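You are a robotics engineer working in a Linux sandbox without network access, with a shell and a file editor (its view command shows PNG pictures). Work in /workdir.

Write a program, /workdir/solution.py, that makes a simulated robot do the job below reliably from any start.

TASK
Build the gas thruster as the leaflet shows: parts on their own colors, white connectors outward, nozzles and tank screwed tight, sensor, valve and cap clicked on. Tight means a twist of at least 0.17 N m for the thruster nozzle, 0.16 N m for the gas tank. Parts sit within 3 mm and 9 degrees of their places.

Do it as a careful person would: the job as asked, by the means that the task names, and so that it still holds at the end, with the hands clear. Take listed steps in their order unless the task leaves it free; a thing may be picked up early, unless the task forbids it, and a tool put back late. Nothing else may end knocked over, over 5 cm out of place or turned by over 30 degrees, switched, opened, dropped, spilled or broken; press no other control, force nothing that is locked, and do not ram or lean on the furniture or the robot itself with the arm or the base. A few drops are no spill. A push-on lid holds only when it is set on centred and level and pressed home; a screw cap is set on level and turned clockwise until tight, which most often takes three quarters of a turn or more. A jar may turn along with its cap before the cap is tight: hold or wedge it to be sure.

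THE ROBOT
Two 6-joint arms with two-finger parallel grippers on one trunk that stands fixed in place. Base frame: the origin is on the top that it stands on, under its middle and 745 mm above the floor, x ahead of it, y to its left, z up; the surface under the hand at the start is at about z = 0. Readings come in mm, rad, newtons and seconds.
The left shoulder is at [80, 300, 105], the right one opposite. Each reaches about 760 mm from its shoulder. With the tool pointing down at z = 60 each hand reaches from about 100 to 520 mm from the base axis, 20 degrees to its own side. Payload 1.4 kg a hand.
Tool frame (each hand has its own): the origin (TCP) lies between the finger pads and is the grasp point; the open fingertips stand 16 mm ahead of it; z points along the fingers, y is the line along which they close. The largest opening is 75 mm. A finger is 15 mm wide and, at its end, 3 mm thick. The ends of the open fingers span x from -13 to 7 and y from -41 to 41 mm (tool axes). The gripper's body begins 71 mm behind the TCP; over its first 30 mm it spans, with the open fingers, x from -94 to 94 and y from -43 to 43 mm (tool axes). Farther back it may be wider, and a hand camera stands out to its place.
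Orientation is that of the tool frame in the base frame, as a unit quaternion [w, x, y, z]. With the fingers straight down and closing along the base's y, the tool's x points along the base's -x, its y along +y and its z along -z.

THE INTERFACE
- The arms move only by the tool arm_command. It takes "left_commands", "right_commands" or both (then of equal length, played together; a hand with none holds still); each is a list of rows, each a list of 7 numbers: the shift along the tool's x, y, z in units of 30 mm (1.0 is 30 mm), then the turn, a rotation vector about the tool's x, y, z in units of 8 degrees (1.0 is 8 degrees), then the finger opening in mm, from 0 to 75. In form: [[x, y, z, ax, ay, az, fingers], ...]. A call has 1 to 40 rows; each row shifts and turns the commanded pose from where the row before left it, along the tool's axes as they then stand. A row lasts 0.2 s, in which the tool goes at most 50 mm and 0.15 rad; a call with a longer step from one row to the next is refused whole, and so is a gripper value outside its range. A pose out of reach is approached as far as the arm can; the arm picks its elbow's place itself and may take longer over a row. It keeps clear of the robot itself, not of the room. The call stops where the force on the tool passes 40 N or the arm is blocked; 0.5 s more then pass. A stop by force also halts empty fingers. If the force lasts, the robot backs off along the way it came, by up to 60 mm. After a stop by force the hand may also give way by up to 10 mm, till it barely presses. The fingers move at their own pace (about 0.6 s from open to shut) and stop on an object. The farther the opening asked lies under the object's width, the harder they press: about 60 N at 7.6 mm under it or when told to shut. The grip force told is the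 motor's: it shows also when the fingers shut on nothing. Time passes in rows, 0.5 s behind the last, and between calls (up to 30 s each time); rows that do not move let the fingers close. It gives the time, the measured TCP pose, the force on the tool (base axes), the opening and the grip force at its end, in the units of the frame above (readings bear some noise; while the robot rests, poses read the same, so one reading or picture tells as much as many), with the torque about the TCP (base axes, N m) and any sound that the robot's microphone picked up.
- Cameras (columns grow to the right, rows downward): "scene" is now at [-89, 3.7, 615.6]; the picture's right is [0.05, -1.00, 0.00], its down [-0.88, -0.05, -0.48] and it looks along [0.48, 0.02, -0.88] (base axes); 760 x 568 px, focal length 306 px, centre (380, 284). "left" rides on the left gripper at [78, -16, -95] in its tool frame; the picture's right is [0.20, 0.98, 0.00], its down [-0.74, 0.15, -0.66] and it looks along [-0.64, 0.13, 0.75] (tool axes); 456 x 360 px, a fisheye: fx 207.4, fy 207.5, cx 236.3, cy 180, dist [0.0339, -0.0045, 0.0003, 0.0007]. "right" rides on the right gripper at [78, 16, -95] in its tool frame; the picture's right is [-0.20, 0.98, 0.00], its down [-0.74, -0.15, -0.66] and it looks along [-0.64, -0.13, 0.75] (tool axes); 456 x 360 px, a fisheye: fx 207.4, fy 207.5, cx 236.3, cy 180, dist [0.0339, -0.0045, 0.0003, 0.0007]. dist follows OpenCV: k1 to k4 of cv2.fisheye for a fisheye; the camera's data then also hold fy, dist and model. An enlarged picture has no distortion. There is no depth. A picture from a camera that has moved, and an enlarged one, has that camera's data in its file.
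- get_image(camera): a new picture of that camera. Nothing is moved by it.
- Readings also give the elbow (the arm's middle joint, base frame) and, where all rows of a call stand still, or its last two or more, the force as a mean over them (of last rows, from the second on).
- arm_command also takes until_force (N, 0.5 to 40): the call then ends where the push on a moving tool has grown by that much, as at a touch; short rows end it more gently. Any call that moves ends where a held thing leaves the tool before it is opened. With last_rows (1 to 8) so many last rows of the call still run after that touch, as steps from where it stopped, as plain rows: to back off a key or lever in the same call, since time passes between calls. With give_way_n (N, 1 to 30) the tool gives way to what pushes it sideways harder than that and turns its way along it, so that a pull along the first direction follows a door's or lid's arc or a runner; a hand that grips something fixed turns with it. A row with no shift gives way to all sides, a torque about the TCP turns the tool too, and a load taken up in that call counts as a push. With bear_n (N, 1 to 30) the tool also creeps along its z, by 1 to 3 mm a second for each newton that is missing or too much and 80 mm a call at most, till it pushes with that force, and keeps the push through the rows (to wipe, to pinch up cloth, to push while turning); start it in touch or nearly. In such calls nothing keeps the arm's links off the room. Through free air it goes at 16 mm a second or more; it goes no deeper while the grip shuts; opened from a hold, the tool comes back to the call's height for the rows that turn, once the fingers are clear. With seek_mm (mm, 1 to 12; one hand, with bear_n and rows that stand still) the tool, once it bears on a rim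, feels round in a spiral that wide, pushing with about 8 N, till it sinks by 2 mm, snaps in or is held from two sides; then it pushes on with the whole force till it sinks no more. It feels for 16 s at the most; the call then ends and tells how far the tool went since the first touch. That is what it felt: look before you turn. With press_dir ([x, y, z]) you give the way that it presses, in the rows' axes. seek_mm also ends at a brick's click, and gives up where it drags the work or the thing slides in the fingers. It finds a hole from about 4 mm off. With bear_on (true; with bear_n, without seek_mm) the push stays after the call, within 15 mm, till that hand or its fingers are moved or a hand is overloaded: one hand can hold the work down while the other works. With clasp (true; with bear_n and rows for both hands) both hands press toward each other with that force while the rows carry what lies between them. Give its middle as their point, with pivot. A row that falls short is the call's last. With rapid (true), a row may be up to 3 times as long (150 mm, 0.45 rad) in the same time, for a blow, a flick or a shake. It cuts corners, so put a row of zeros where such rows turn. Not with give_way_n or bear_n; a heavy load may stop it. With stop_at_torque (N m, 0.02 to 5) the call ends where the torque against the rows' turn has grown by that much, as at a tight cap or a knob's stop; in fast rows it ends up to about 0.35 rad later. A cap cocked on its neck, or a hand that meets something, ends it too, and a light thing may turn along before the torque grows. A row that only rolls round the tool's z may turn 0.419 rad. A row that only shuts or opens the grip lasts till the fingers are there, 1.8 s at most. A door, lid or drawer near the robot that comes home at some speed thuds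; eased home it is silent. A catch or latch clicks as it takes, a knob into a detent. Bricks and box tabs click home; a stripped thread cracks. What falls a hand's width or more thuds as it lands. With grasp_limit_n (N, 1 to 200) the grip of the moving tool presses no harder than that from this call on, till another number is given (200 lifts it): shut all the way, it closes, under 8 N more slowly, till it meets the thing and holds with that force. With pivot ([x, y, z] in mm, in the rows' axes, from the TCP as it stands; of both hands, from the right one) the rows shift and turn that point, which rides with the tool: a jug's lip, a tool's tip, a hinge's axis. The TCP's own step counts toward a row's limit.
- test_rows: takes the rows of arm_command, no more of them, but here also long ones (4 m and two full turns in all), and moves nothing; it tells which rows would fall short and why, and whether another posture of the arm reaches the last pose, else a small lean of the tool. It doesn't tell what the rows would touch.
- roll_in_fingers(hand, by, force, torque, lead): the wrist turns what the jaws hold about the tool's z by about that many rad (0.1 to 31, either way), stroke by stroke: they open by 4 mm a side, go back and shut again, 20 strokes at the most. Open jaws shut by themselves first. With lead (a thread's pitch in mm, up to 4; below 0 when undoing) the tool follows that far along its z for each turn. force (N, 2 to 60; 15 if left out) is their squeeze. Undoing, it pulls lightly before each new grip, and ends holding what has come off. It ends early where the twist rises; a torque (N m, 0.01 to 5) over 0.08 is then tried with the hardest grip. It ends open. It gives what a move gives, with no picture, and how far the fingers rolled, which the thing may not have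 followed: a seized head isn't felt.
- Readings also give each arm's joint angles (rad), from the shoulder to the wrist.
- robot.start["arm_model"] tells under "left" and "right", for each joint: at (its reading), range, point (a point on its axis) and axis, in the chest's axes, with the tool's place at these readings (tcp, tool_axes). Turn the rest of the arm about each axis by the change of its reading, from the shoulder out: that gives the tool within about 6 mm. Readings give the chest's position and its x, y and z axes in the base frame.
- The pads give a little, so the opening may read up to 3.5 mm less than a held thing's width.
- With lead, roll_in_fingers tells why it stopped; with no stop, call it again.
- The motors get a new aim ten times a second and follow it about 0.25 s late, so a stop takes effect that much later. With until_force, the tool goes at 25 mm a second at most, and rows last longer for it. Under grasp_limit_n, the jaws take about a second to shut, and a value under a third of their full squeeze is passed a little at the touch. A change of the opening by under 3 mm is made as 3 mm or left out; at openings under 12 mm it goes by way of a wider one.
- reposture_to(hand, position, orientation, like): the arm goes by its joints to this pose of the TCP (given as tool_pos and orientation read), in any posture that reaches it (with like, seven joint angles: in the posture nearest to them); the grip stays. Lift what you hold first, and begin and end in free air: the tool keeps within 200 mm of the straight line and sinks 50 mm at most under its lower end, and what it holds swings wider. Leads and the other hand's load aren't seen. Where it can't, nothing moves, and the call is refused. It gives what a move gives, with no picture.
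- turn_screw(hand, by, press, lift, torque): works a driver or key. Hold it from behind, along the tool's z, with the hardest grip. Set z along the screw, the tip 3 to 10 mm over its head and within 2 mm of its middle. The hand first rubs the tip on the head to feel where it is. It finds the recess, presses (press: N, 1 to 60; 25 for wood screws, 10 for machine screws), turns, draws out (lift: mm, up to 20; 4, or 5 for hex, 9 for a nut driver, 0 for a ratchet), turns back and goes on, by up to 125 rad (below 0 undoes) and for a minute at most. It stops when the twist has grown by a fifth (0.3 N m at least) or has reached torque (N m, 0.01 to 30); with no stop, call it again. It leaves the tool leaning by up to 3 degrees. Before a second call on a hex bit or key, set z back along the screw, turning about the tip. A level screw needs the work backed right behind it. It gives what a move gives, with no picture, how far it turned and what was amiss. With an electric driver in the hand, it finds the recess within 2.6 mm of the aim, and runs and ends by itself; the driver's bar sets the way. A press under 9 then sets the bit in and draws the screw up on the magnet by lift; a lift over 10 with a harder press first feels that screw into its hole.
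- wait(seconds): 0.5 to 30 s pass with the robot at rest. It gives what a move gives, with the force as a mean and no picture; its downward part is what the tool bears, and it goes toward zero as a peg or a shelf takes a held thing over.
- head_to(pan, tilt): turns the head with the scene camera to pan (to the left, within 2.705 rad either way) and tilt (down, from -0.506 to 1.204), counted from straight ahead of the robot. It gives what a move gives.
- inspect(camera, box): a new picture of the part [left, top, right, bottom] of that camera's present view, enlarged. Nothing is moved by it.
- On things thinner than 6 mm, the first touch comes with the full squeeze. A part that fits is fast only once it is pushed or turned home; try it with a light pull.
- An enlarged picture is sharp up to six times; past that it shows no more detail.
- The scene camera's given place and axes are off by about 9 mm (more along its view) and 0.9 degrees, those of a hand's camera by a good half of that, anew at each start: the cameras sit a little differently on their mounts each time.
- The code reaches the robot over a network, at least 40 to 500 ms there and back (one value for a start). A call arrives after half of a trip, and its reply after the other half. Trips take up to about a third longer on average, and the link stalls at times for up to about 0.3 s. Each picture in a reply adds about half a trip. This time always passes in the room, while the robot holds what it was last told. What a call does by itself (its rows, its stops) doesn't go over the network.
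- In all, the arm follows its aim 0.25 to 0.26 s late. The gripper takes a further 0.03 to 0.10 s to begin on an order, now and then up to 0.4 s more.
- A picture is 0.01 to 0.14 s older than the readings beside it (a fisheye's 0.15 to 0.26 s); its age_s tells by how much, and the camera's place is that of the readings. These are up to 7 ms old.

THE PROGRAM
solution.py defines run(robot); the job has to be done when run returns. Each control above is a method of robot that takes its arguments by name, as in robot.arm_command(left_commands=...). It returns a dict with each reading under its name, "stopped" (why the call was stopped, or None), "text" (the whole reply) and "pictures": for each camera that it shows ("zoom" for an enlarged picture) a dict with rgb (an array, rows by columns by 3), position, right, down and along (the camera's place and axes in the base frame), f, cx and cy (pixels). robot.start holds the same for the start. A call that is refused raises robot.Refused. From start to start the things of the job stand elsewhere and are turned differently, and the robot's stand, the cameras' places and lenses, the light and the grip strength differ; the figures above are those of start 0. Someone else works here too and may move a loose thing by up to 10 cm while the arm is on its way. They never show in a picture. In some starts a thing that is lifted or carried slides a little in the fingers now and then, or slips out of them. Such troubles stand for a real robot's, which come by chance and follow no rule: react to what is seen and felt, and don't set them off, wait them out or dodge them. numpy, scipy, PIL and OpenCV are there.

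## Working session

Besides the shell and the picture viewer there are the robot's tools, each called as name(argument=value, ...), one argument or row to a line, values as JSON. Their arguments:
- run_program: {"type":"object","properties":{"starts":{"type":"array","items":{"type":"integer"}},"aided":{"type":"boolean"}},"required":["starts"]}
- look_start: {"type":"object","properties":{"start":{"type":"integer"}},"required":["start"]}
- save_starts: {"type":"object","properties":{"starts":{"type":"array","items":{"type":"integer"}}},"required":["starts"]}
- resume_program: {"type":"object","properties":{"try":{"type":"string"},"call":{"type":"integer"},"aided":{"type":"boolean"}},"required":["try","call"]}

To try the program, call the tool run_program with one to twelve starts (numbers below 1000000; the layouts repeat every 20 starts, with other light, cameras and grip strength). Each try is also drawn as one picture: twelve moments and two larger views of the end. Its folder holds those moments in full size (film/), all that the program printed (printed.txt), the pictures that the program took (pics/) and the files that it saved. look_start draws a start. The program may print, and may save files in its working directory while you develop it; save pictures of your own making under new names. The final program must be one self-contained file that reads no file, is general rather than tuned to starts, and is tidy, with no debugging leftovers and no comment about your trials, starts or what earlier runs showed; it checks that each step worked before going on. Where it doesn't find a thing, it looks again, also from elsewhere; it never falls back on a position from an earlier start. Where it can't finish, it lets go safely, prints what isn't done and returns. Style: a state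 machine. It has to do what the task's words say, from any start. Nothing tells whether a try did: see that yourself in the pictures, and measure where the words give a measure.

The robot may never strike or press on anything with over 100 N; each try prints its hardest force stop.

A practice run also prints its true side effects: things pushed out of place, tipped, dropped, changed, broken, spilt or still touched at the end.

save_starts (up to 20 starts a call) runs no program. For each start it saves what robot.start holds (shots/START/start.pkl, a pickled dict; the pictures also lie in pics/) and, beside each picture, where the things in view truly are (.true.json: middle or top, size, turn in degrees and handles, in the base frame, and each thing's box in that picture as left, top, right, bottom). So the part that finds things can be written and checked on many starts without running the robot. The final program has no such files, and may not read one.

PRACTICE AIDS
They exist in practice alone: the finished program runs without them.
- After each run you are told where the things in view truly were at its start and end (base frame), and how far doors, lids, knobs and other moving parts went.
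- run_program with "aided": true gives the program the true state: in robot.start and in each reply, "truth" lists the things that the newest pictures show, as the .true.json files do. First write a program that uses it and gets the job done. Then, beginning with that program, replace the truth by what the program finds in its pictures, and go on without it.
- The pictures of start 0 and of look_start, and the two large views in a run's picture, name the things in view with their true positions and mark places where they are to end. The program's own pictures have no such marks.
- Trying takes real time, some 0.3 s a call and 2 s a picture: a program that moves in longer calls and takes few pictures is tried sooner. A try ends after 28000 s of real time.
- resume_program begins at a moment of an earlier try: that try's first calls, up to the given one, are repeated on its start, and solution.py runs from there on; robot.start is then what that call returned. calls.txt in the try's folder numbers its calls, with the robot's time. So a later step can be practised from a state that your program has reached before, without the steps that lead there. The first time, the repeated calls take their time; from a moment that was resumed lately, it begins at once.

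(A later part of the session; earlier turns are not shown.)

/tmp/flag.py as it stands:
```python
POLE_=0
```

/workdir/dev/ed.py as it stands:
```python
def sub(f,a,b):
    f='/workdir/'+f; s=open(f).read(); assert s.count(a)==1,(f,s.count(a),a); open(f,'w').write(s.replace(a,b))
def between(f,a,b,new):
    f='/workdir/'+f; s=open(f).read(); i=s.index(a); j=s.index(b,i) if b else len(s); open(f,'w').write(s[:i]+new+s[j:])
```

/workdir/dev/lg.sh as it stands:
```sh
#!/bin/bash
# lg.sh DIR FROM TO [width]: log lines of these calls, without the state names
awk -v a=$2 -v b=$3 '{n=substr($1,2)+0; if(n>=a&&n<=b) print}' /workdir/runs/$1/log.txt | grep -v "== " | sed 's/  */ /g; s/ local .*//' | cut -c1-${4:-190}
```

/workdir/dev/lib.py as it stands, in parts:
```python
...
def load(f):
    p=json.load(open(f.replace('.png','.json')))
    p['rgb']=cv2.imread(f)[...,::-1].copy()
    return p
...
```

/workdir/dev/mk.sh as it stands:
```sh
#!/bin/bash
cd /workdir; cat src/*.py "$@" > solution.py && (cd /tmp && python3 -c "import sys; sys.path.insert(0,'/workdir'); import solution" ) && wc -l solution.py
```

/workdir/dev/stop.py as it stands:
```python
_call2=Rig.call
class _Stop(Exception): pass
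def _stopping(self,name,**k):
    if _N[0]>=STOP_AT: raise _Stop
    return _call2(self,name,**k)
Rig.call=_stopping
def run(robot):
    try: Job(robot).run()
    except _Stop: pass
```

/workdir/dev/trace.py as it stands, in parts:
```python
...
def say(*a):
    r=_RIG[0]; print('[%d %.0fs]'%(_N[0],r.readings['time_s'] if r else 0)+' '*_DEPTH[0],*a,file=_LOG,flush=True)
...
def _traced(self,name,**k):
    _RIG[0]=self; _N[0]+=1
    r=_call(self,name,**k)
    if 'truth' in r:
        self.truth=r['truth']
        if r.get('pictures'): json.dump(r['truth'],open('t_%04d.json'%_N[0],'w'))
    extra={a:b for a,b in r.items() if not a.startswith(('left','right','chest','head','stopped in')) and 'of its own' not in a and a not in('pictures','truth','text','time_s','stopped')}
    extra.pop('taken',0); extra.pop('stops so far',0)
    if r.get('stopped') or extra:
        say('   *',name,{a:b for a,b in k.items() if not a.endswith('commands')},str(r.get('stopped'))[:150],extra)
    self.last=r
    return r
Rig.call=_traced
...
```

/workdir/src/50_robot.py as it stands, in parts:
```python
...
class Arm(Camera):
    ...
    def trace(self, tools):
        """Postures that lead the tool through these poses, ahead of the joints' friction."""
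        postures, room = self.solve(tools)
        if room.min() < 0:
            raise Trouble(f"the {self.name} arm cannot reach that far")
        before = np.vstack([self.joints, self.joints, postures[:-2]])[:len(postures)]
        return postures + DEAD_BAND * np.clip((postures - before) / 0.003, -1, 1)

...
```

run_program(
  starts=[129,125,123,130,133,141,144,152],
)

```text
start 129: the program ran to its end; ended at 577 s after 314 calls; force stops 0; side effects: none; picture: runs/036_start129/film.png
truly, at the start (base frame, mm): thruster manifold middle [386.0, -145.0, 24.0], turned -42.0 degrees; blue valve coil middle [231.0, -144.0, 12.0], turned -80.0 degrees; blue valve coil middle [70.0, -109.0, 12.0], turned -109.0 degrees; green valve coil middle [308.0, -263.0, 12.0], turned 158.0 degrees; green valve coil middle [487.0, -409.0, 12.0], turned -62.0 degrees; bronze filter middle [144.0, -96.0, 18.0], turned 174.0 degrees; heater collar middle [525.0, -330.0, 14.0], turned -20.0 degrees; thruster nozzle middle [260.0, 27.0, 17.0], turned 42.0 degrees; thruster nozzle middle [114.0, -64.0, 17.0], turned -169.0 degrees; thruster nozzle middle [592.0, -202.0, 17.0], turned -74.0 degrees; thruster nozzle middle [642.0, -271.0, 17.0], turned -51.0 degrees; gas tank middle [721.0, -239.0, 49.0], turned 153.0 degrees; pressure sensor middle [347.0, -8.0, 17.0], turned -144.0 degrees; relief valve middle [254.0, -204.0, 14.0], turned -172.0 degrees; fill port cap middle [562.0, -149.0, 10.0], turned 69.0 degrees; leaflet middle [549.0, 58.0, 133.0], turned -46.0 degrees
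truly, at the end (base frame, mm): thruster manifold middle [386.0, -145.0, 24.0], turned -42.0 degrees; blue valve coil middle [307.0, -134.0, 26.0], turned 139.0 degrees; blue valve coil middle [366.0, -67.0, 26.0], turned 138.0 degrees; green valve coil middle [465.0, -156.0, 26.0], turned -42.0 degrees; green valve coil middle [407.0, -222.0, 26.0], turned -42.0 degrees; bronze filter middle [144.0, -96.0, 18.0], turned 174.0 degrees; heater collar middle [525.0, -330.0, 14.0], turned -20.0 degrees; thruster nozzle middle [260.0, 27.0, 17.0], turned 42.0 degrees; thruster nozzle middle [114.0, -64.0, 17.0], turned -169.0 degrees; thruster nozzle middle [592.0, -202.0, 17.0], turned -74.0 degrees; thruster nozzle middle [642.0, -271.0, 17.0], turned -51.0 degrees; gas tank middle [721.0, -239.0, 49.0], turned 153.0 degrees; pressure sensor middle [347.0, -8.0, 17.0], turned -144.0 degrees; relief valve middle [254.0, -204.0, 14.0], turned -172.0 degrees; fill port cap middle [562.0, -149.0, 10.0], turned 69.0 degrees; leaflet middle [549.0, 58.0, 133.0], turned -46.0 degrees
Trouble: the green coil is not where it was.
Trouble: the blue coil has left the fingers.
Trouble: the blue coil had to be drawn over the table.

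start 125: the program ran to its end; ended at 388 s after 229 calls; force stops 0; side effects: none; picture: runs/036_start125/film.png
truly, at the start (base frame, mm): thruster manifold middle [216.0, -169.0, 24.0], turned 126.0 degrees; blue valve coil middle [-28.0, 98.0, 12.0], turned -34.0 degrees; blue valve coil middle [386.0, -52.0, 12.0], turned 81.0 degrees; green valve coil middle [560.0, -320.0, 12.0], turned 164.0 degrees; green valve coil middle [447.0, -396.0, 12.0], turned -33.0 degrees; bronze filter middle [267.0, -16.0, 18.0], turned -165.0 degrees; heater collar middle [649.0, -272.0, 14.0], turned -98.0 degrees; thruster nozzle middle [491.0, -111.0, 17.0], turned 25.0 degrees; thruster nozzle middle [339.0, -106.0, 17.0], turned 125.0 degrees; thruster nozzle middle [323.0, -29.0, 17.0], turned 117.0 degrees; thruster nozzle middle [405.0, -242.0, 17.0], turned -123.0 degrees; gas tank middle [346.0, -383.0, 49.0], turned -41.0 degrees; pressure sensor middle [502.0, -214.0, 17.0], turned 38.0 degrees; relief valve middle [310.0, 114.0, 14.0], turned 169.0 degrees; fill port cap middle [428.0, -321.0, 10.0], turned -48.0 degrees; leaflet middle [549.0, 61.0, 133.0], turned -45.0 degrees
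truly, at the end (base frame, mm): thruster manifold middle [216.0, -169.0, 24.0], turned 126.0 degrees; blue valve coil middle [291.0, -197.0, 26.0], turned -55.0 degrees; blue valve coil middle [219.0, -249.0, 26.0], turned -54.0 degrees; green valve coil middle [212.0, -89.0, 26.0], turned 126.0 degrees; green valve coil middle [141.0, -141.0, 26.0], turned 126.0 degrees; bronze filter middle [267.0, -16.0, 18.0], turned -165.0 degrees; heater collar middle [649.0, -272.0, 14.0], turned -98.0 degrees; thruster nozzle middle [491.0, -111.0, 17.0], turned 25.0 degrees; thruster nozzle middle [339.0, -106.0, 17.0], turned 125.0 degrees; thruster nozzle middle [323.0, -29.0, 17.0], turned 117.0 degrees; thruster nozzle middle [405.0, -242.0, 17.0], turned -123.0 degrees; gas tank middle [346.0, -383.0, 49.0], turned -41.0 degrees; pressure sensor middle [502.0, -214.0, 17.0], turned 38.0 degrees; relief valve middle [310.0, 114.0, 14.0], turned 169.0 degrees; leaflet middle [549.0, 61.0, 133.0], turned -45.0 degrees

start 123: the program ran to its end; ended at 622 s after 478 calls; force stops 0; side effects: none; picture: runs/036_start123/film.png
truly, at the start (base frame, mm): thruster manifold middle [278.0, -404.0, 24.0], turned 163.0 degrees; blue valve coil middle [151.0, -248.0, 12.0], turned -70.0 degrees; blue valve coil middle [434.0, -67.0, 12.0], turned 121.0 degrees; green valve coil middle [447.0, -635.0, 12.0], turned 147.0 degrees; green valve coil middle [298.0, -550.0, 12.0], turned -24.0 degrees; bronze filter middle [364.0, -264.0, 18.0], turned -144.0 degrees; thruster nozzle middle [459.0, -168.0, 17.0], turned -149.0 degrees; thruster nozzle middle [306.0, 94.0, 17.0], turned 110.0 degrees; thruster nozzle middle [291.0, -608.0, 17.0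], turned 35.0 degrees; thruster nozzle middle [392.0, -618.0, 17.0], turned -14.0 degrees; gas tank middle [438.0, -489.0, 49.0], turned 16.0 degrees; pressure sensor middle [377.0, 67.0, 17.0], turned -24.0 degrees; relief valve middle [384.0, -131.0, 14.0], turned -80.0 degrees; fill port cap middle [206.0, -237.0, 10.0], turned -120.0 degrees; scorched rotor middle [245.0, 330.0, 8.0], turned -90.0 degrees; leaflet middle [464.0, 580.0, 133.0], turned -90.0 degrees
truly, at the end (base frame, mm): thruster manifold middle [278.0, -404.0, 24.0], turned 163.0 degrees; blue valve coil middle [329.0, -466.0, 26.0], turned -17.0 degrees; blue valve coil middle [355.0, -382.0, 26.0], turned -18.0 degrees; green valve coil middle [201.0, -426.0, 26.0], turned 159.0 degrees; green valve coil middle [228.0, -342.0, 26.0], turned 163.0 degrees; bronze filter middle [364.0, -264.0, 18.0], turned -144.0 degrees; heater collar middle [379.0, -809.0, 14.0], turned -145.0 degrees; thruster nozzle middle [459.0, -168.0, 17.0], turned -149.0 degrees; thruster nozzle middle [306.0, 94.0, 17.0], turned 110.0 degrees; thruster nozzle middle [291.0, -608.0, 17.0], turned 35.0 degrees; thruster nozzle middle [392.0, -618.0, 17.0], turned -14.0 degrees; gas tank middle [438.0, -489.0, 49.0], turned 16.0 degrees; pressure sensor middle [377.0, 67.0, 17.0], turned -24.0 degrees; relief valve middle [384.0, -131.0, 14.0], turned -80.0 degrees; fill port cap middle [206.0, -237.0, 10.0], turned -120.0 degrees; scorched rotor middle [245.0, 330.0, 8.0], turned -90.0 degrees
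Trouble: the blue coil or something by it is in the way of the fingers.
Trouble: the blue coil did not come between the fingers.

start 130: the program ran to its end; ended at 701 s after 445 calls; force stops 0; side effects: none; picture: runs/036_start130/film.png
truly, at the start (base frame, mm): thruster manifold middle [228.0, 195.0, 24.0], turned 169.0 degrees; blue valve coil middle [626.0, 140.0, 12.0], turned 111.0 degrees; blue valve coil middle [404.0, 260.0, 12.0], turned 46.0 degrees; green valve coil middle [350.0, 312.0, 12.0], turned 37.0 degrees; green valve coil middle [92.0, -77.0, 12.0], turned -4.0 degrees; bronze filter middle [455.0, 375.0, 18.0], turned -139.0 degrees; heater collar middle [8.0, -120.0, 14.0], turned -68.0 degrees; thruster nozzle middle [513.0, 250.0, 17.0], turned 102.0 degrees; thruster nozzle middle [447.0, 297.0, 17.0], turned -53.0 degrees; thruster nozzle middle [213.0, -92.0, 17.0], turned -132.0 degrees; thruster nozzle middle [246.0, -3.0, 17.0], turned 42.0 degrees; gas tank middle [117.0, 23.0, 49.0], turned 25.0 degrees; pressure sensor middle [463.0, 132.0, 17.0], turned 65.0 degrees; relief valve middle [625.0, 228.0, 14.0], turned -73.0 degrees; fill port cap middle [391.0, 139.0, 10.0], turned -26.0 degrees; leaflet middle [458.0, -75.0, 133.0], turned -134.0 degrees
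truly, at the end (base frame, mm): thruster manifold middle [228.0, 195.0, 24.0], turned 169.0 degrees; blue valve coil middle [285.0, 139.0, 26.0], turned -11.0 degrees; blue valve coil middle [302.0, 226.0, 26.0], turned -12.0 degrees; green valve coil middle [171.0, 251.0, 26.0], turned 169.0 degrees; green valve coil middle [155.0, 165.0, 26.0], turned 169.0 degrees; bronze filter middle [455.0, 375.0, 18.0], turned -139.0 degrees; heater collar middle [8.0, -120.0, 14.0], turned -68.0 degrees; thruster nozzle middle [513.0, 250.0, 17.0], turned 102.0 degrees; thruster nozzle middle [447.0, 297.0, 17.0], turned -53.0 degrees; thruster nozzle middle [213.0, -92.0, 17.0], turned -132.0 degrees; thruster nozzle middle [246.0, -3.0, 17.0], turned 42.0 degrees; gas tank middle [117.0, 23.0, 49.0], turned 25.0 degrees; pressure sensor middle [463.0, 132.0, 17.0], turned 65.0 degrees; relief valve middle [625.0, 228.0, 14.0], turned -73.0 degrees; fill port cap middle [391.0, 139.0, 10.0], turned -26.0 degrees; leaflet middle [458.0, -75.0, 133.0], turned -134.0 degrees
Trouble: the blue coil is not where it was.
Trouble: the blue coil or something by it is in the way of the fingers.
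Trouble: the left arm cannot reach that far.
Trouble: the blue coil had to be drawn over the table.
Trouble: the blue coil or something by it is in the way of the fingers.
Trouble: the blue coil lies another way than it seemed.

start 133: the program ran to its end; ended at 521 s after 290 calls; force stops 0; side effects: none; picture: runs/036_start133/film.png
truly, at the start (base frame, mm): thruster manifold middle [481.0, -216.0, 24.0], turned 24.0 degrees; blue valve coil middle [264.0, -57.0, 12.0], turned 77.0 degrees; blue valve coil middle [318.0, -116.0, 12.0], turned -44.0 degrees; green valve coil middle [544.0, -405.0, 12.0], turned 172.0 degrees; green valve coil middle [753.0, -423.0, 12.0], turned 71.0 degrees; bronze filter middle [294.0, 89.0, 18.0], turned 129.0 degrees; heater collar middle [789.0, -226.0, 14.0], turned 66.0 degrees; thruster nozzle middle [395.0, -394.0, 17.0], turned -3.0 degrees; thruster nozzle middle [165.0, -16.0, 17.0], turned -149.0 degrees; thruster nozzle middle [342.0, -282.0, 17.0], turned 19.0 degrees; thruster nozzle middle [446.0, -483.0, 17.0], turned -115.0 degrees; gas tank middle [614.0, -548.0, 49.0], turned -116.0 degrees; pressure sensor middle [297.0, -318.0, 17.0], turned -58.0 degrees; relief valve middle [422.0, -68.0, 14.0], turned -101.0 degrees; fill port cap middle [385.0, -98.0, 10.0], turned 170.0 degrees; leaflet middle [563.0, 26.0, 133.0], turned -43.0 degrees
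truly, at the end (base frame, mm): thruster manifold middle [481.0, -216.0, 24.0], turned 24.0 degrees; blue valve coil middle [438.0, -284.0, 26.0], turned -156.0 degrees; blue valve coil middle [402.0, -204.0, 26.0], turned -155.0 degrees; green valve coil middle [523.0, -148.0, 26.0], turned 25.0 degrees; green valve coil middle [559.0, -229.0, 26.0], turned 27.0 degrees; bronze filter middle [294.0, 89.0, 18.0], turned 129.0 degrees; heater collar middle [674.0, -315.0, 27.0], turned 115.0 degrees; thruster nozzle middle [395.0, -394.0, 17.0], turned -3.0 degrees; thruster nozzle middle [165.0, -16.0, 17.0], turned -149.0 degrees; thruster nozzle middle [342.0, -282.0, 17.0], turned 19.0 degrees; thruster nozzle middle [446.0, -483.0, 17.0], turned -115.0 degrees; gas tank middle [614.0, -548.0, 49.0], turned -116.0 degrees; pressure sensor middle [297.0, -318.0, 17.0], turned -58.0 degrees; relief valve middle [422.0, -68.0, 14.0], turned -101.0 degrees; fill port cap middle [385.0, -98.0, 10.0], turned 170.0 degrees; leaflet middle [563.0, 26.0, 133.0], turned -43.0 degrees
Trouble: the collar had to be drawn over the table.
Trouble: the green coil had to be drawn over the table.
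Trouble: the collar had to be drawn over the table.

start 141: the program ran to its end; ended at 314 s after 220 calls; force stops 0; side effects: none; picture: runs/036_start141/film.png
truly, at the start (base frame, mm): thruster manifold middle [408.0, -250.0, 24.0], turned 53.0 degrees; blue valve coil middle [226.0, -301.0, 12.0], turned 32.0 degrees; blue valve coil middle [165.0, -114.0, 12.0], turned -48.0 degrees; green valve coil middle [365.0, -418.0, 12.0], turned 110.0 degrees; green valve coil middle [415.0, -397.0, 12.0], turned -87.0 degrees; bronze filter middle [173.0, -161.0, 18.0], turned -131.0 degrees; heater collar middle [253.0, -496.0, 14.0], turned -111.0 degrees; thruster nozzle middle [455.0, -31.0, 17.0], turned 33.0 degrees; thruster nozzle middle [314.0, 18.0, 17.0], turned -171.0 degrees; thruster nozzle middle [215.0, -402.0, 17.0], turned 90.0 degrees; thruster nozzle middle [270.0, -185.0, 17.0], turned 149.0 degrees; gas tank middle [395.0, -633.0, 49.0], turned -7.0 degrees; pressure sensor middle [267.0, 188.0, 17.0], turned 135.0 degrees; relief valve middle [254.0, -118.0, 14.0], turned 168.0 degrees; fill port cap middle [290.0, -427.0, 10.0], turned -132.0 degrees; scorched rotor middle [245.0, 430.0, 8.0], turned -90.0 degrees
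truly, at the end (base frame, mm): thruster manifold middle [407.0, -248.0, 24.0], turned 53.0 degrees; blue valve coil middle [443.0, -360.0, 12.0], turned -127.0 degrees; blue valve coil middle [332.0, -275.0, 26.0], turned -127.0 degrees; green valve coil middle [482.0, -222.0, 26.0], turned 53.0 degrees; green valve coil middle [412.0, -169.0, 26.0], turned 53.0 degrees; bronze filter middle [173.0, -161.0, 18.0], turned -131.0 degrees; heater collar middle [253.0, -496.0, 14.0], turned -111.0 degrees; thruster nozzle middle [455.0, -31.0, 17.0], turned 33.0 degrees; thruster nozzle middle [314.0, 18.0, 17.0], turned -171.0 degrees; thruster nozzle middle [270.0, -185.0, 17.0], turned 149.0 degrees; gas tank middle [395.0, -633.0, 49.0], turned -7.0 degrees; pressure sensor middle [267.0, 188.0, 17.0], turned 135.0 degrees; relief valve middle [254.0, -118.0, 14.0], turned 168.0 degrees; fill port cap middle [290.0, -427.0, 10.0], turned -132.0 degrees; leaflet middle [629.0, -230.0, 133.0], turned -90.0 degrees; scorched rotor middle [245.0, 430.0, 8.0], turned -90.0 degrees
Trouble: the green coil is not where it was.

start 144: the program ran to its end; ended at 307 s after 181 calls; force stops 0; side effects: none; picture: runs/036_start144/film.png
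truly, at the start (base frame, mm): thruster manifold middle [280.0, -336.0, 24.0], turned -38.0 degrees; blue valve coil middle [318.0, -94.0, 12.0], turned 91.0 degrees; blue valve coil middle [380.0, -265.0, 12.0], turned -75.0 degrees; green valve coil middle [521.0, -269.0, 12.0], turned 41.0 degrees; green valve coil middle [393.0, -466.0, 12.0], turned -5.0 degrees; bronze filter middle [193.0, -177.0, 18.0], turned 54.0 degrees; heater collar middle [671.0, -334.0, 14.0], turned -166.0 degrees; thruster nozzle middle [384.0, -85.0, 17.0], turned 10.0 degrees; thruster nozzle middle [175.0, -114.0, 17.0], turned -61.0 degrees; thruster nozzle middle [389.0, 17.0, 17.0], turned 148.0 degrees; thruster nozzle middle [689.0, -487.0, 17.0], turned -172.0 degrees; gas tank middle [420.0, -166.0, 49.0], turned 74.0 degrees; pressure sensor middle [112.0, -131.0, 17.0], turned -10.0 degrees; relief valve middle [291.0, -178.0, 14.0], turned 19.0 degrees; fill port cap middle [466.0, -118.0, 10.0], turned -162.0 degrees; leaflet middle [610.0, -10.0, 133.0], turned -44.0 degrees
truly, at the end (base frame, mm): thruster manifold middle [280.0, -336.0, 24.0], turned -38.0 degrees; blue valve coil middle [256.0, -261.0, 26.0], turned 142.0 degrees; blue valve coil middle [201.0, -329.0, 26.0], turned 141.0 degrees; green valve coil middle [359.0, -343.0, 26.0], turned -39.0 degrees; green valve coil middle [305.0, -412.0, 26.0], turned -38.0 degrees; bronze filter middle [193.0, -177.0, 18.0], turned 54.0 degrees; heater collar middle [671.0, -334.0, 14.0], turned -166.0 degrees; thruster nozzle middle [384.0, -85.0, 17.0], turned 10.0 degrees; thruster nozzle middle [175.0, -114.0, 17.0], turned -61.0 degrees; thruster nozzle middle [389.0, 17.0, 17.0], turned 148.0 degrees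; thruster nozzle middle [689.0, -487.0, 17.0], turned -172.0 degrees; gas tank middle [420.0, -166.0, 49.0], turned 74.0 degrees; pressure sensor middle [112.0, -131.0, 17.0], turned -10.0 degrees; relief valve middle [291.0, -178.0, 14.0], turned 19.0 degrees; fill port cap middle [466.0, -118.0, 10.0], turned -162.0 degrees

start 152: the program ran to its end; ended at 405 s after 248 calls; force stops 0; side effects: none; picture: runs/036_start152/film.png
truly, at the start (base frame, mm): thruster manifold middle [330.0, 107.0, 24.0], turned -179.0 degrees; blue valve coil middle [568.0, 372.0, 12.0], turned 143.0 degrees; blue valve coil middle [312.0, 236.0, 12.0], turned 37.0 degrees; green valve coil middle [155.0, -105.0, 12.0], turned 48.0 degrees; green valve coil middle [335.0, -343.0, 12.0], turned 5.0 degrees; bronze filter middle [296.0, 392.0, 18.0], turned 154.0 degrees; heater collar middle [151.0, 42.0, 14.0], turned 75.0 degrees; thruster nozzle middle [322.0, 322.0, 17.0], turned -10.0 degrees; thruster nozzle middle [400.0, 323.0, 17.0], turned 35.0 degrees; thruster nozzle middle [236.0, -162.0, 17.0], turned -103.0 degrees; thruster nozzle middle [360.0, -240.0, 17.0], turned -88.0 degrees; gas tank middle [278.0, -233.0, 49.0], turned -133.0 degrees; pressure sensor middle [371.0, 412.0, 17.0], turned -85.0 degrees; relief valve middle [204.0, 233.0, 14.0], turned -54.0 degrees; fill port cap middle [408.0, 6.0, 10.0], turned 25.0 degrees; leaflet middle [547.0, 98.0, 133.0], turned -86.0 degrees
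truly, at the end (base frame, mm): thruster manifold middle [330.0, 107.0, 24.0], turned -179.0 degrees; blue valve coil middle [397.0, 64.0, 26.0], turned 0.0 degrees; blue valve coil middle [396.0, 152.0, 26.0], turned 0.0 degrees; green valve coil middle [263.0, 151.0, 26.0], turned -180.0 degrees; green valve coil middle [264.0, 63.0, 26.0], turned -179.0 degrees; bronze filter middle [296.0, 392.0, 18.0], turned 154.0 degrees; heater collar middle [151.0, 42.0, 14.0], turned 75.0 degrees; thruster nozzle middle [322.0, 322.0, 17.0], turned -10.0 degrees; thruster nozzle middle [400.0, 323.0, 17.0], turned 35.0 degrees; thruster nozzle middle [236.0, -162.0, 17.0], turned -103.0 degrees; thruster nozzle middle [360.0, -240.0, 17.0], turned -88.0 degrees; gas tank middle [278.0, -233.0, 49.0], turned -133.0 degrees; pressure sensor middle [371.0, 412.0, 17.0], turned -85.0 degrees; relief valve middle [204.0, 233.0, 14.0], turned -54.0 degrees; fill port cap middle [408.0, 6.0, 10.0], turned 25.0 degrees; leaflet middle [547.0, 98.0, 133.0], turned -86.0 degrees
```

```bash
cd /workdir; dev/lg.sh 036_start141 0 230 200 | grep -v "check r manifold"
```

```text
[1 0s] find_leaflet True
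[3 0s] find_manifold True s0.93 n390 (array([ 406.23, -243.84, 20.87]), np.float64(53.0))
[4 0s] found scene nozzle(454,-25) m0.81 nozzle(314,24) m0.76 nozzle(268,-179) m0.76 filter(171,-154) m0.70 valve(252,-112) m0.63
[5 0s] found scene blue coil(220,-297) m0.95 green coil(412,-387) m0.93 collar(250,-489) m0.88 green coil(364,-416) m0.88 cap(287,-421) m0.87 nozzle(213,-396) m0.82 nozzle(268,-179) m0.82 -nozzle
[7 0s] found scene blue coil(220,-297) m0.96 blue coil(161,-104) m0.93 filter(171,-154) m0.76 -filter -blue coil
[8 0s] found scene collar(251,-489) m0.94 -collar
[9 0s] found scene green coil(412,-386) m0.93 tank(391,-628) m0.75 -green coil
[10 0s] found scene sensor(266,194) m0.87
[12 0s] found scene cap(287,-421) m0.89 tank(391,-628) m0.75 -cap -tank
[24 21s] plan_leg 1.4s blue coil r tilt0 lev20 spin180 at[ 161. -104.] c1.2 -> r tilt0 lev20 spin180 at[ 333. -267.] c2.3 SEAT
[50 64s] plan_leg 0.8s blue coil r tilt0 lev20 spin180 at[ 164. -109.] c1.2 -> r tilt0 lev20 spin180 at[ 337. -272.] c2.3 SEAT
[53 71s] check r blue coil s0.93 n117 moved [ 0.73 -0.98 -0.16]
[58 77s] close_on gap 23.2 grip vs plan [-0.03 -0. -0.04]
[61 80s] check_load blue coil s0.71 n72 gap 23.2 change [-0.57 -0.16 0.01 -0.08 -0.45 0.34]
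[63 85s] check_load blue coil s0.70 n70 gap 23.2 change [ 0.1 0.07 0.11 0.03 1.36 -0.29]
[70 92s] sink to -7.0 () {'first': 8} calls 1 foot [ 1.83 0.13 32.68] lead [-0.59 0.67 -4.05] F [2.3 0.5 3. ] Tz 0.01
[71 97s] wiggle 7.0 foot [-0.15 -0.67 29.08] lead [0.18 0.59 0.6 ]
[72 98s] sink to -7.0 () {} calls 1 foot [ 0.09 0.86 23.41] lead [-0.05 -0.27 -4.7 ] F [1.6 0.2 4.8] Tz 0.0
[73 104s] wiggle 7.0 foot [-0.42 0.78 19.64] lead [ 0.46 -0.79 0.78]
[76 108s] sink to -7.0 () {} calls 3 foot [ 0.89 0.18 -0.32] lead [-0.68 -1. -6.67] F [1.2 1.4 4.7] Tz -0.02
[81 112s] check_seat s0.69 n73 [-0.4 -0.32 -0.26 -0.1 1.2 -0.29]
[82 116s] plan_leg 0.6s green coil r tilt0 lev20 spin0 at[ 417. -392.] c1.4 -> r tilt0 lev20 spin0 at[ 412. -173.] c2.4 SEAT
[85 122s] check r green coil s0.93 n111 moved [ 0.05 -0.26 -0.06]
[95 132s] close_on gap 23.2 grip vs plan [ 0.56 -0. 2.24]
[98 135s] check_load green coil s0.76 n69 gap 23.2 change [-1.15 -0.16 0.19 0.68 0.78 0.25]
[100 142s] check_load green coil s0.83 n75 gap 23.2 change [ 0.03 0.06 -0.28 -0.1 -0.1 -0. ]
[107 150s] sink to -7.0 () {'first': 8} calls 4 foot [ 0.04 -0.72 -1.6 ] lead [-0.91 0.65 -4.23] F [1.9 0.5 2.6] Tz -0.04
[112 155s] check_seat s0.92 n82 [-0.42 -0.26 -0.88 0.42 0.6 -0.19]
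[113 159s] plan_leg 0.4s blue coil r tilt-9 lev20 spin0 at[ 225. -303.] c1.4 -> r tilt-9 lev20 spin0 at[ 408. -326.] c4.1 SEAT
[116 163s] check r blue coil s0.95 n116 moved [-0.58 -0.09 -0.08]
[120 168s] close_on gap 23.2 grip vs plan [-0.24 -0. 0.23]
[123 172s] check_load blue coil s0.76 n74 gap 23.2 change [ 0.33 -0.01 -0.02 0.28 0.04 0.13]
[125 179s] check_load blue coil s0.73 n71 gap 23.2 change [-0.27 -0.27 0.61 0.28 0.68 0.28]
[132 186s] sink to -7.0 () {'first': 8} calls 1 foot [ 1.54 0.08 32.08] lead [-0.37 1.06 -4.3 ] F [ 2.2 -1.9 3.7] Tz 0.0
[133 188s] wiggle 7.0 foot [ 3.75 -2.95 32.27] lead [-3.65 3.14 -3.21]
[134 190s] wiggle 8.0 foot [ 3.52 -8.13 32.12] lead [-3.34 8.41 -2.86]
[135 193s] wiggle 9.0 foot [ 6.06 -12.86 31.95] lead [-6.01 13.04 -2.81]
[136 195s] wiggle 10.0 foot [ 8.59 -15.16 26.26] lead [-8.73 15.19 2.88]
[139 200s] sink to -7.0 () {} calls 3 foot [ 5.18 -1.37 -0.03] lead [-13.68 16.82 -3.58] F [ 0.9 -0.5 2.1] Tz 0.02
[144 204s] check_seat s0.14 n14 False
[147 212s] check_seat s0.47 n24 [ 0.05 0.01 1.98 -0.06 0.17 0.09]
[149 218s] plan_leg 0.2s green coil r tilt9 lev20 spin0 slant at[ 369. -421.] c4.8 -> r tilt9 lev20 spin0 at[ 481. -224.] c3.1 SEAT
[152 222s] check FAILED: the green coil is not where it was s0.00 n0
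[152 222s] TROUBLE the green coil is not where it was 
[158 232s] found scene filter(174,-160) m0.76 -filter
[163 232s] found scene valve(256,-118) m0.69 -valve
[165 232s] found scene nozzle(316,19) m0.77 -nozzle
[190 270s] found scene green coil(349,-494) m0.88 filter(175,-160) m0.77 -filter
[190 270s] plan_leg 0.1s green coil r tilt9 lev20 spin270 across at[ 349. -494.] c3.4 -> r tilt9 lev20 spin270 across at[ 481. -224.] c6.6 SEAT
[193 277s] check r green coil s0.89 n126 moved [0.65 1.04 0.04]
[198 283s] close_on gap 32.0 grip vs plan [-0.43 0. -0.61]
[201 287s] check_load green coil s0.71 n84 gap 32.0 change [ 0.31 -0.04 0.14 0.59 -0.96 0.1 ]
[203 291s] check_load green coil s0.72 n85 gap 32.0 change [-0.01 -0.01 0.09 0.02 -0.05 -0.05]
[211 299s] sink to -7.0 () {'first': 8} calls 2 foot [ 0.08 0.89 31.33] lead [ 0.62 0.46 -13. ] F [ 3.6 -0.1 7.1] Tz -0.02
[212 305s] wiggle 7.0 foot [-0.19 -0.38 28.07] lead [-0.11 0.27 0.31]
[215 309s] sink to -7.0 () {} calls 3 foot [-0.68 -0.26 -1.25] lead [-0.17 0.39 -3.33] F [3. 1. 3.7] Tz 0.03
[220 314s] check_seat s0.92 n82 [-0.4 0.37 -0.81 0.62 0.54 -0.18]
```

View /workdir/runs/036_start141/film.png

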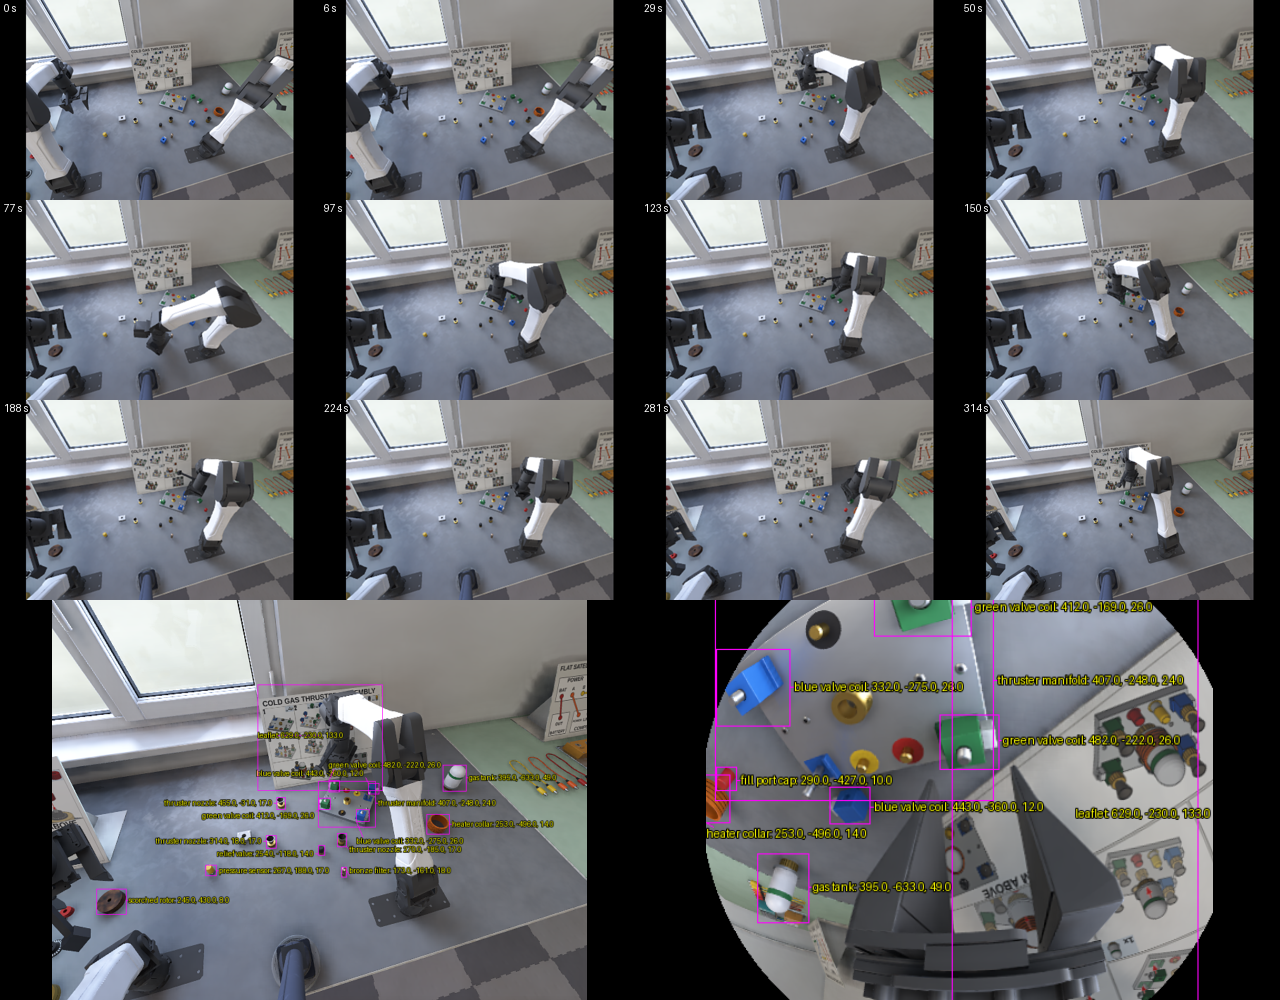

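```bash
cd /workdir; python3 - <<'E'
exec(open('/workdir/dev/ed.py').read())
sub('dev/trace.py','''    self.last=r
''','''    rows=k.get('left_commands') or k.get('right_commands') or []
    if name=='arm_command' and not r.get('stopped') and ('short' in r['text'] or 'of its own' in r['text'] or r['time_s']-_T[0]<0.2*len(rows)): say('   ~',len(rows),'rows %.1fs'%(r['time_s']-_T[0]),[l[:300] for l in r['text'].split('\\n') if not l.startswith(('left_','right_','chest','head','time_s'))],np.array(r[list(k)[0][:-9]+'_joint angles']))
    _T[0]=r.get('time_s',_T[0])
    self.last=r
''')
sub('dev/trace.py','_N=[0];','_N=[0]; _T=[0];')
E
echo "STOP_AT=148" > /tmp/flag.py; dev/mk.sh dev/trace.py /tmp/flag.py dev/stop.py; python3 - <<'E'
import pickle
s=pickle.load(open('/workdir/shots/1/start.pkl','rb')); print(s['arm_model']['right']['range'])
E
```

```text
2665 solution.py
[[-2.58309, 3.01942], [-1.53589, 2.05949], [0.0, 0.0], [0.03491, 3.05433], [-1.53589, 1.53589], [0.03491, 3.10669], [-2.05949, 2.05949]]
```

run_program(
  starts=[141],
)

```text
start 141: the program ran to its end; ended at 210 s after 148 calls; force stops 0; side effects: none; picture: runs/037_start141/film.png
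truly, at the start (base frame, mm): thruster manifold middle [408.0, -250.0, 24.0], turned 53.0 degrees; blue valve coil middle [226.0, -301.0, 12.0], turned 32.0 degrees; blue valve coil middle [165.0, -114.0, 12.0], turned -48.0 degrees; green valve coil middle [365.0, -418.0, 12.0], turned 110.0 degrees; green valve coil middle [415.0, -397.0, 12.0], turned -87.0 degrees; bronze filter middle [173.0, -161.0, 18.0], turned -131.0 degrees; heater collar middle [253.0, -496.0, 14.0], turned -111.0 degrees; thruster nozzle middle [455.0, -31.0, 17.0], turned 33.0 degrees; thruster nozzle middle [314.0, 18.0, 17.0], turned -171.0 degrees; thruster nozzle middle [215.0, -402.0, 17.0], turned 90.0 degrees; thruster nozzle middle [270.0, -185.0, 17.0], turned 149.0 degrees; gas tank middle [395.0, -633.0, 49.0], turned -7.0 degrees; pressure sensor middle [267.0, 188.0, 17.0], turned 135.0 degrees; relief valve middle [254.0, -118.0, 14.0], turned 168.0 degrees; fill port cap middle [290.0, -427.0, 10.0], turned -132.0 degrees; scorched rotor middle [245.0, 430.0, 8.0], turned -90.0 degrees
truly, at the end (base frame, mm): thruster manifold middle [408.0, -250.0, 24.0], turned 53.0 degrees; blue valve coil middle [431.0, -365.0, 12.0], turned -146.0 degrees; blue valve coil middle [334.0, -277.0, 26.0], turned -126.0 degrees; green valve coil middle [365.0, -418.0, 12.0], turned 110.0 degrees; green valve coil middle [413.0, -170.0, 26.0], turned 53.0 degrees; bronze filter middle [173.0, -161.0, 18.0], turned -131.0 degrees; heater collar middle [253.0, -496.0, 14.0], turned -111.0 degrees; thruster nozzle middle [455.0, -31.0, 17.0], turned 33.0 degrees; thruster nozzle middle [314.0, 18.0, 17.0], turned -171.0 degrees; thruster nozzle middle [215.0, -402.0, 17.0], turned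 90.0 degrees; thruster nozzle middle [270.0, -185.0, 17.0], turned 149.0 degrees; gas tank middle [395.0, -633.0, 49.0], turned -7.0 degrees; pressure sensor middle [267.0, 188.0, 17.0], turned 135.0 degrees; relief valve middle [254.0, -118.0, 14.0], turned 168.0 degrees; fill port cap middle [290.0, -427.0, 10.0], turned -132.0 degrees; scorched rotor middle [245.0, 430.0, 8.0], turned -90.0 degrees
```

```bash
cd /workdir; ls; ls src dev; wc -l src/*; grep "   ~" runs/037_start141/log.txt | cut -c1-600 | head -30
```

```text
dev
pics
runs
shots
solution.py
src
src_old
start0
dev:
a20.py
aid.py
base.py
c0.pkl
c0.py
c1.pkl
c1.py
c2.py
cal0.pkl
cal0.py
cal1.py
cal2.py
d0.py
d1.py
d2.py
d3.py
d4.py
d5.py
e1.py
e10.py
e11.py
e12.py
e13.py
e2.py
e20.py
e3.py
e4.py
e5.py
e6.py
e7.py
e8.py
e9.py
ed.py
fr.py
fr2.py
fr3.py
geo0.py
grip0.py
grip1.py
hue.py
k0.py
k1.pkl
k1.py
k9.py
lg.sh
lib.py
mem.py
mk.sh
mont.py
p0.py
p1.py
p2.py
pk.py
prof.py
q.py
r0.py
r1.py
r2.py
rec.py
s0.py
s1.py
s1_0.pkl
s1_1.pkl
s2.py
s3.py
s4.py
s5.py
s6.py
s7.py
self0.py
self1.py
self2.py
self3.py
self4.py
short.py
src_0900
src_1030
stop.py
stub.py
tank.py
tiles.py
tq.py
tr.py
trace.py
util.py
v0.py
v1.py

src:
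00_header.py
10_geometry.py
20_shapes.py
25_parts.py
30_vision.py
40_kinematics.py
50_robot.py
60_world.py
65_sighting.py
70_survey.py
80_planning.py
85_handling.py
87_fitting.py
90_job.py
    19 src/00_header.py
    72 src/10_geometry.py
   199 src/20_shapes.py
   216 src/25_parts.py
   171 src/30_vision.py
   120 src/40_kinematics.py
   280 src/50_robot.py
   225 src/60_world.py
   104 src/65_sighting.py
   210 src/70_survey.py
   363 src/80_planning.py
   181 src/85_handling.py
   137 src/87_fitting.py
   236 src/90_job.py
  2533 total
[138 192s]     ~ 24 rows 2.7s ['right hand out of reach, approached as far as the arm can: row 10 (row 10: joint 6 at its end (1 is at the shoulder); short by 5.0 mm and 0.0 rad)', "right joints allow a turn about the tool's z of: [0.0, -4.189]"] [-0.27  0.19  0.    1.87  1.03  1.41  2.05]
[139 195s]     ~ 24 rows 2.3s ['right hand out of reach, approached as far as the arm can: row 8 (row 8: joint 6 at its end (1 is at the shoulder); short by 5.0 mm and 0.035 rad)', "right joints allow a turn about the tool's z of: [0.0, -4.189]"] [-0.28  0.2   0.    1.87  1.03  1.41  2.05]
[140 197s]     ~ 24 rows 2.3s ['right hand out of reach, approached as far as the arm can: row 8 (row 8: joint 6 at its end (1 is at the shoulder); short by 7.0 mm and 0.052 rad)', "right joints allow a turn about the tool's z of: [0.0, -4.189]"] [-0.29  0.21  0.    1.86  1.02  1.42  2.05]
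[142 201s]     ~ 24 rows 2.5s ['right hand out of reach, approached as far as the arm can: row 9 (row 9: joint 6 at its end (1 is at the shoulder); short by 5.0 mm and 0.035 rad)', "right joints allow a turn about the tool's z of: [0.0, -4.189]"] [-0.34  0.25  0.    1.85  1.    1.42  2.05]
                ~^^^^^^
           ~^^^^^^^^
           ~^^^^^^^^
           ~~~~~~~~~^^^^^^^^^^^^^^^^^^^^^^^^^^^^^^^^^^^^^^^^^^^^^^^^^^^^^^^^^^^^^^^^^^^^^^^^^^^^
                        ~~~~~~~~~~~~~^^^^^^^^^^^^^^^^^^^^^^^^^^^^^^^^^^^^^^^^^^
```

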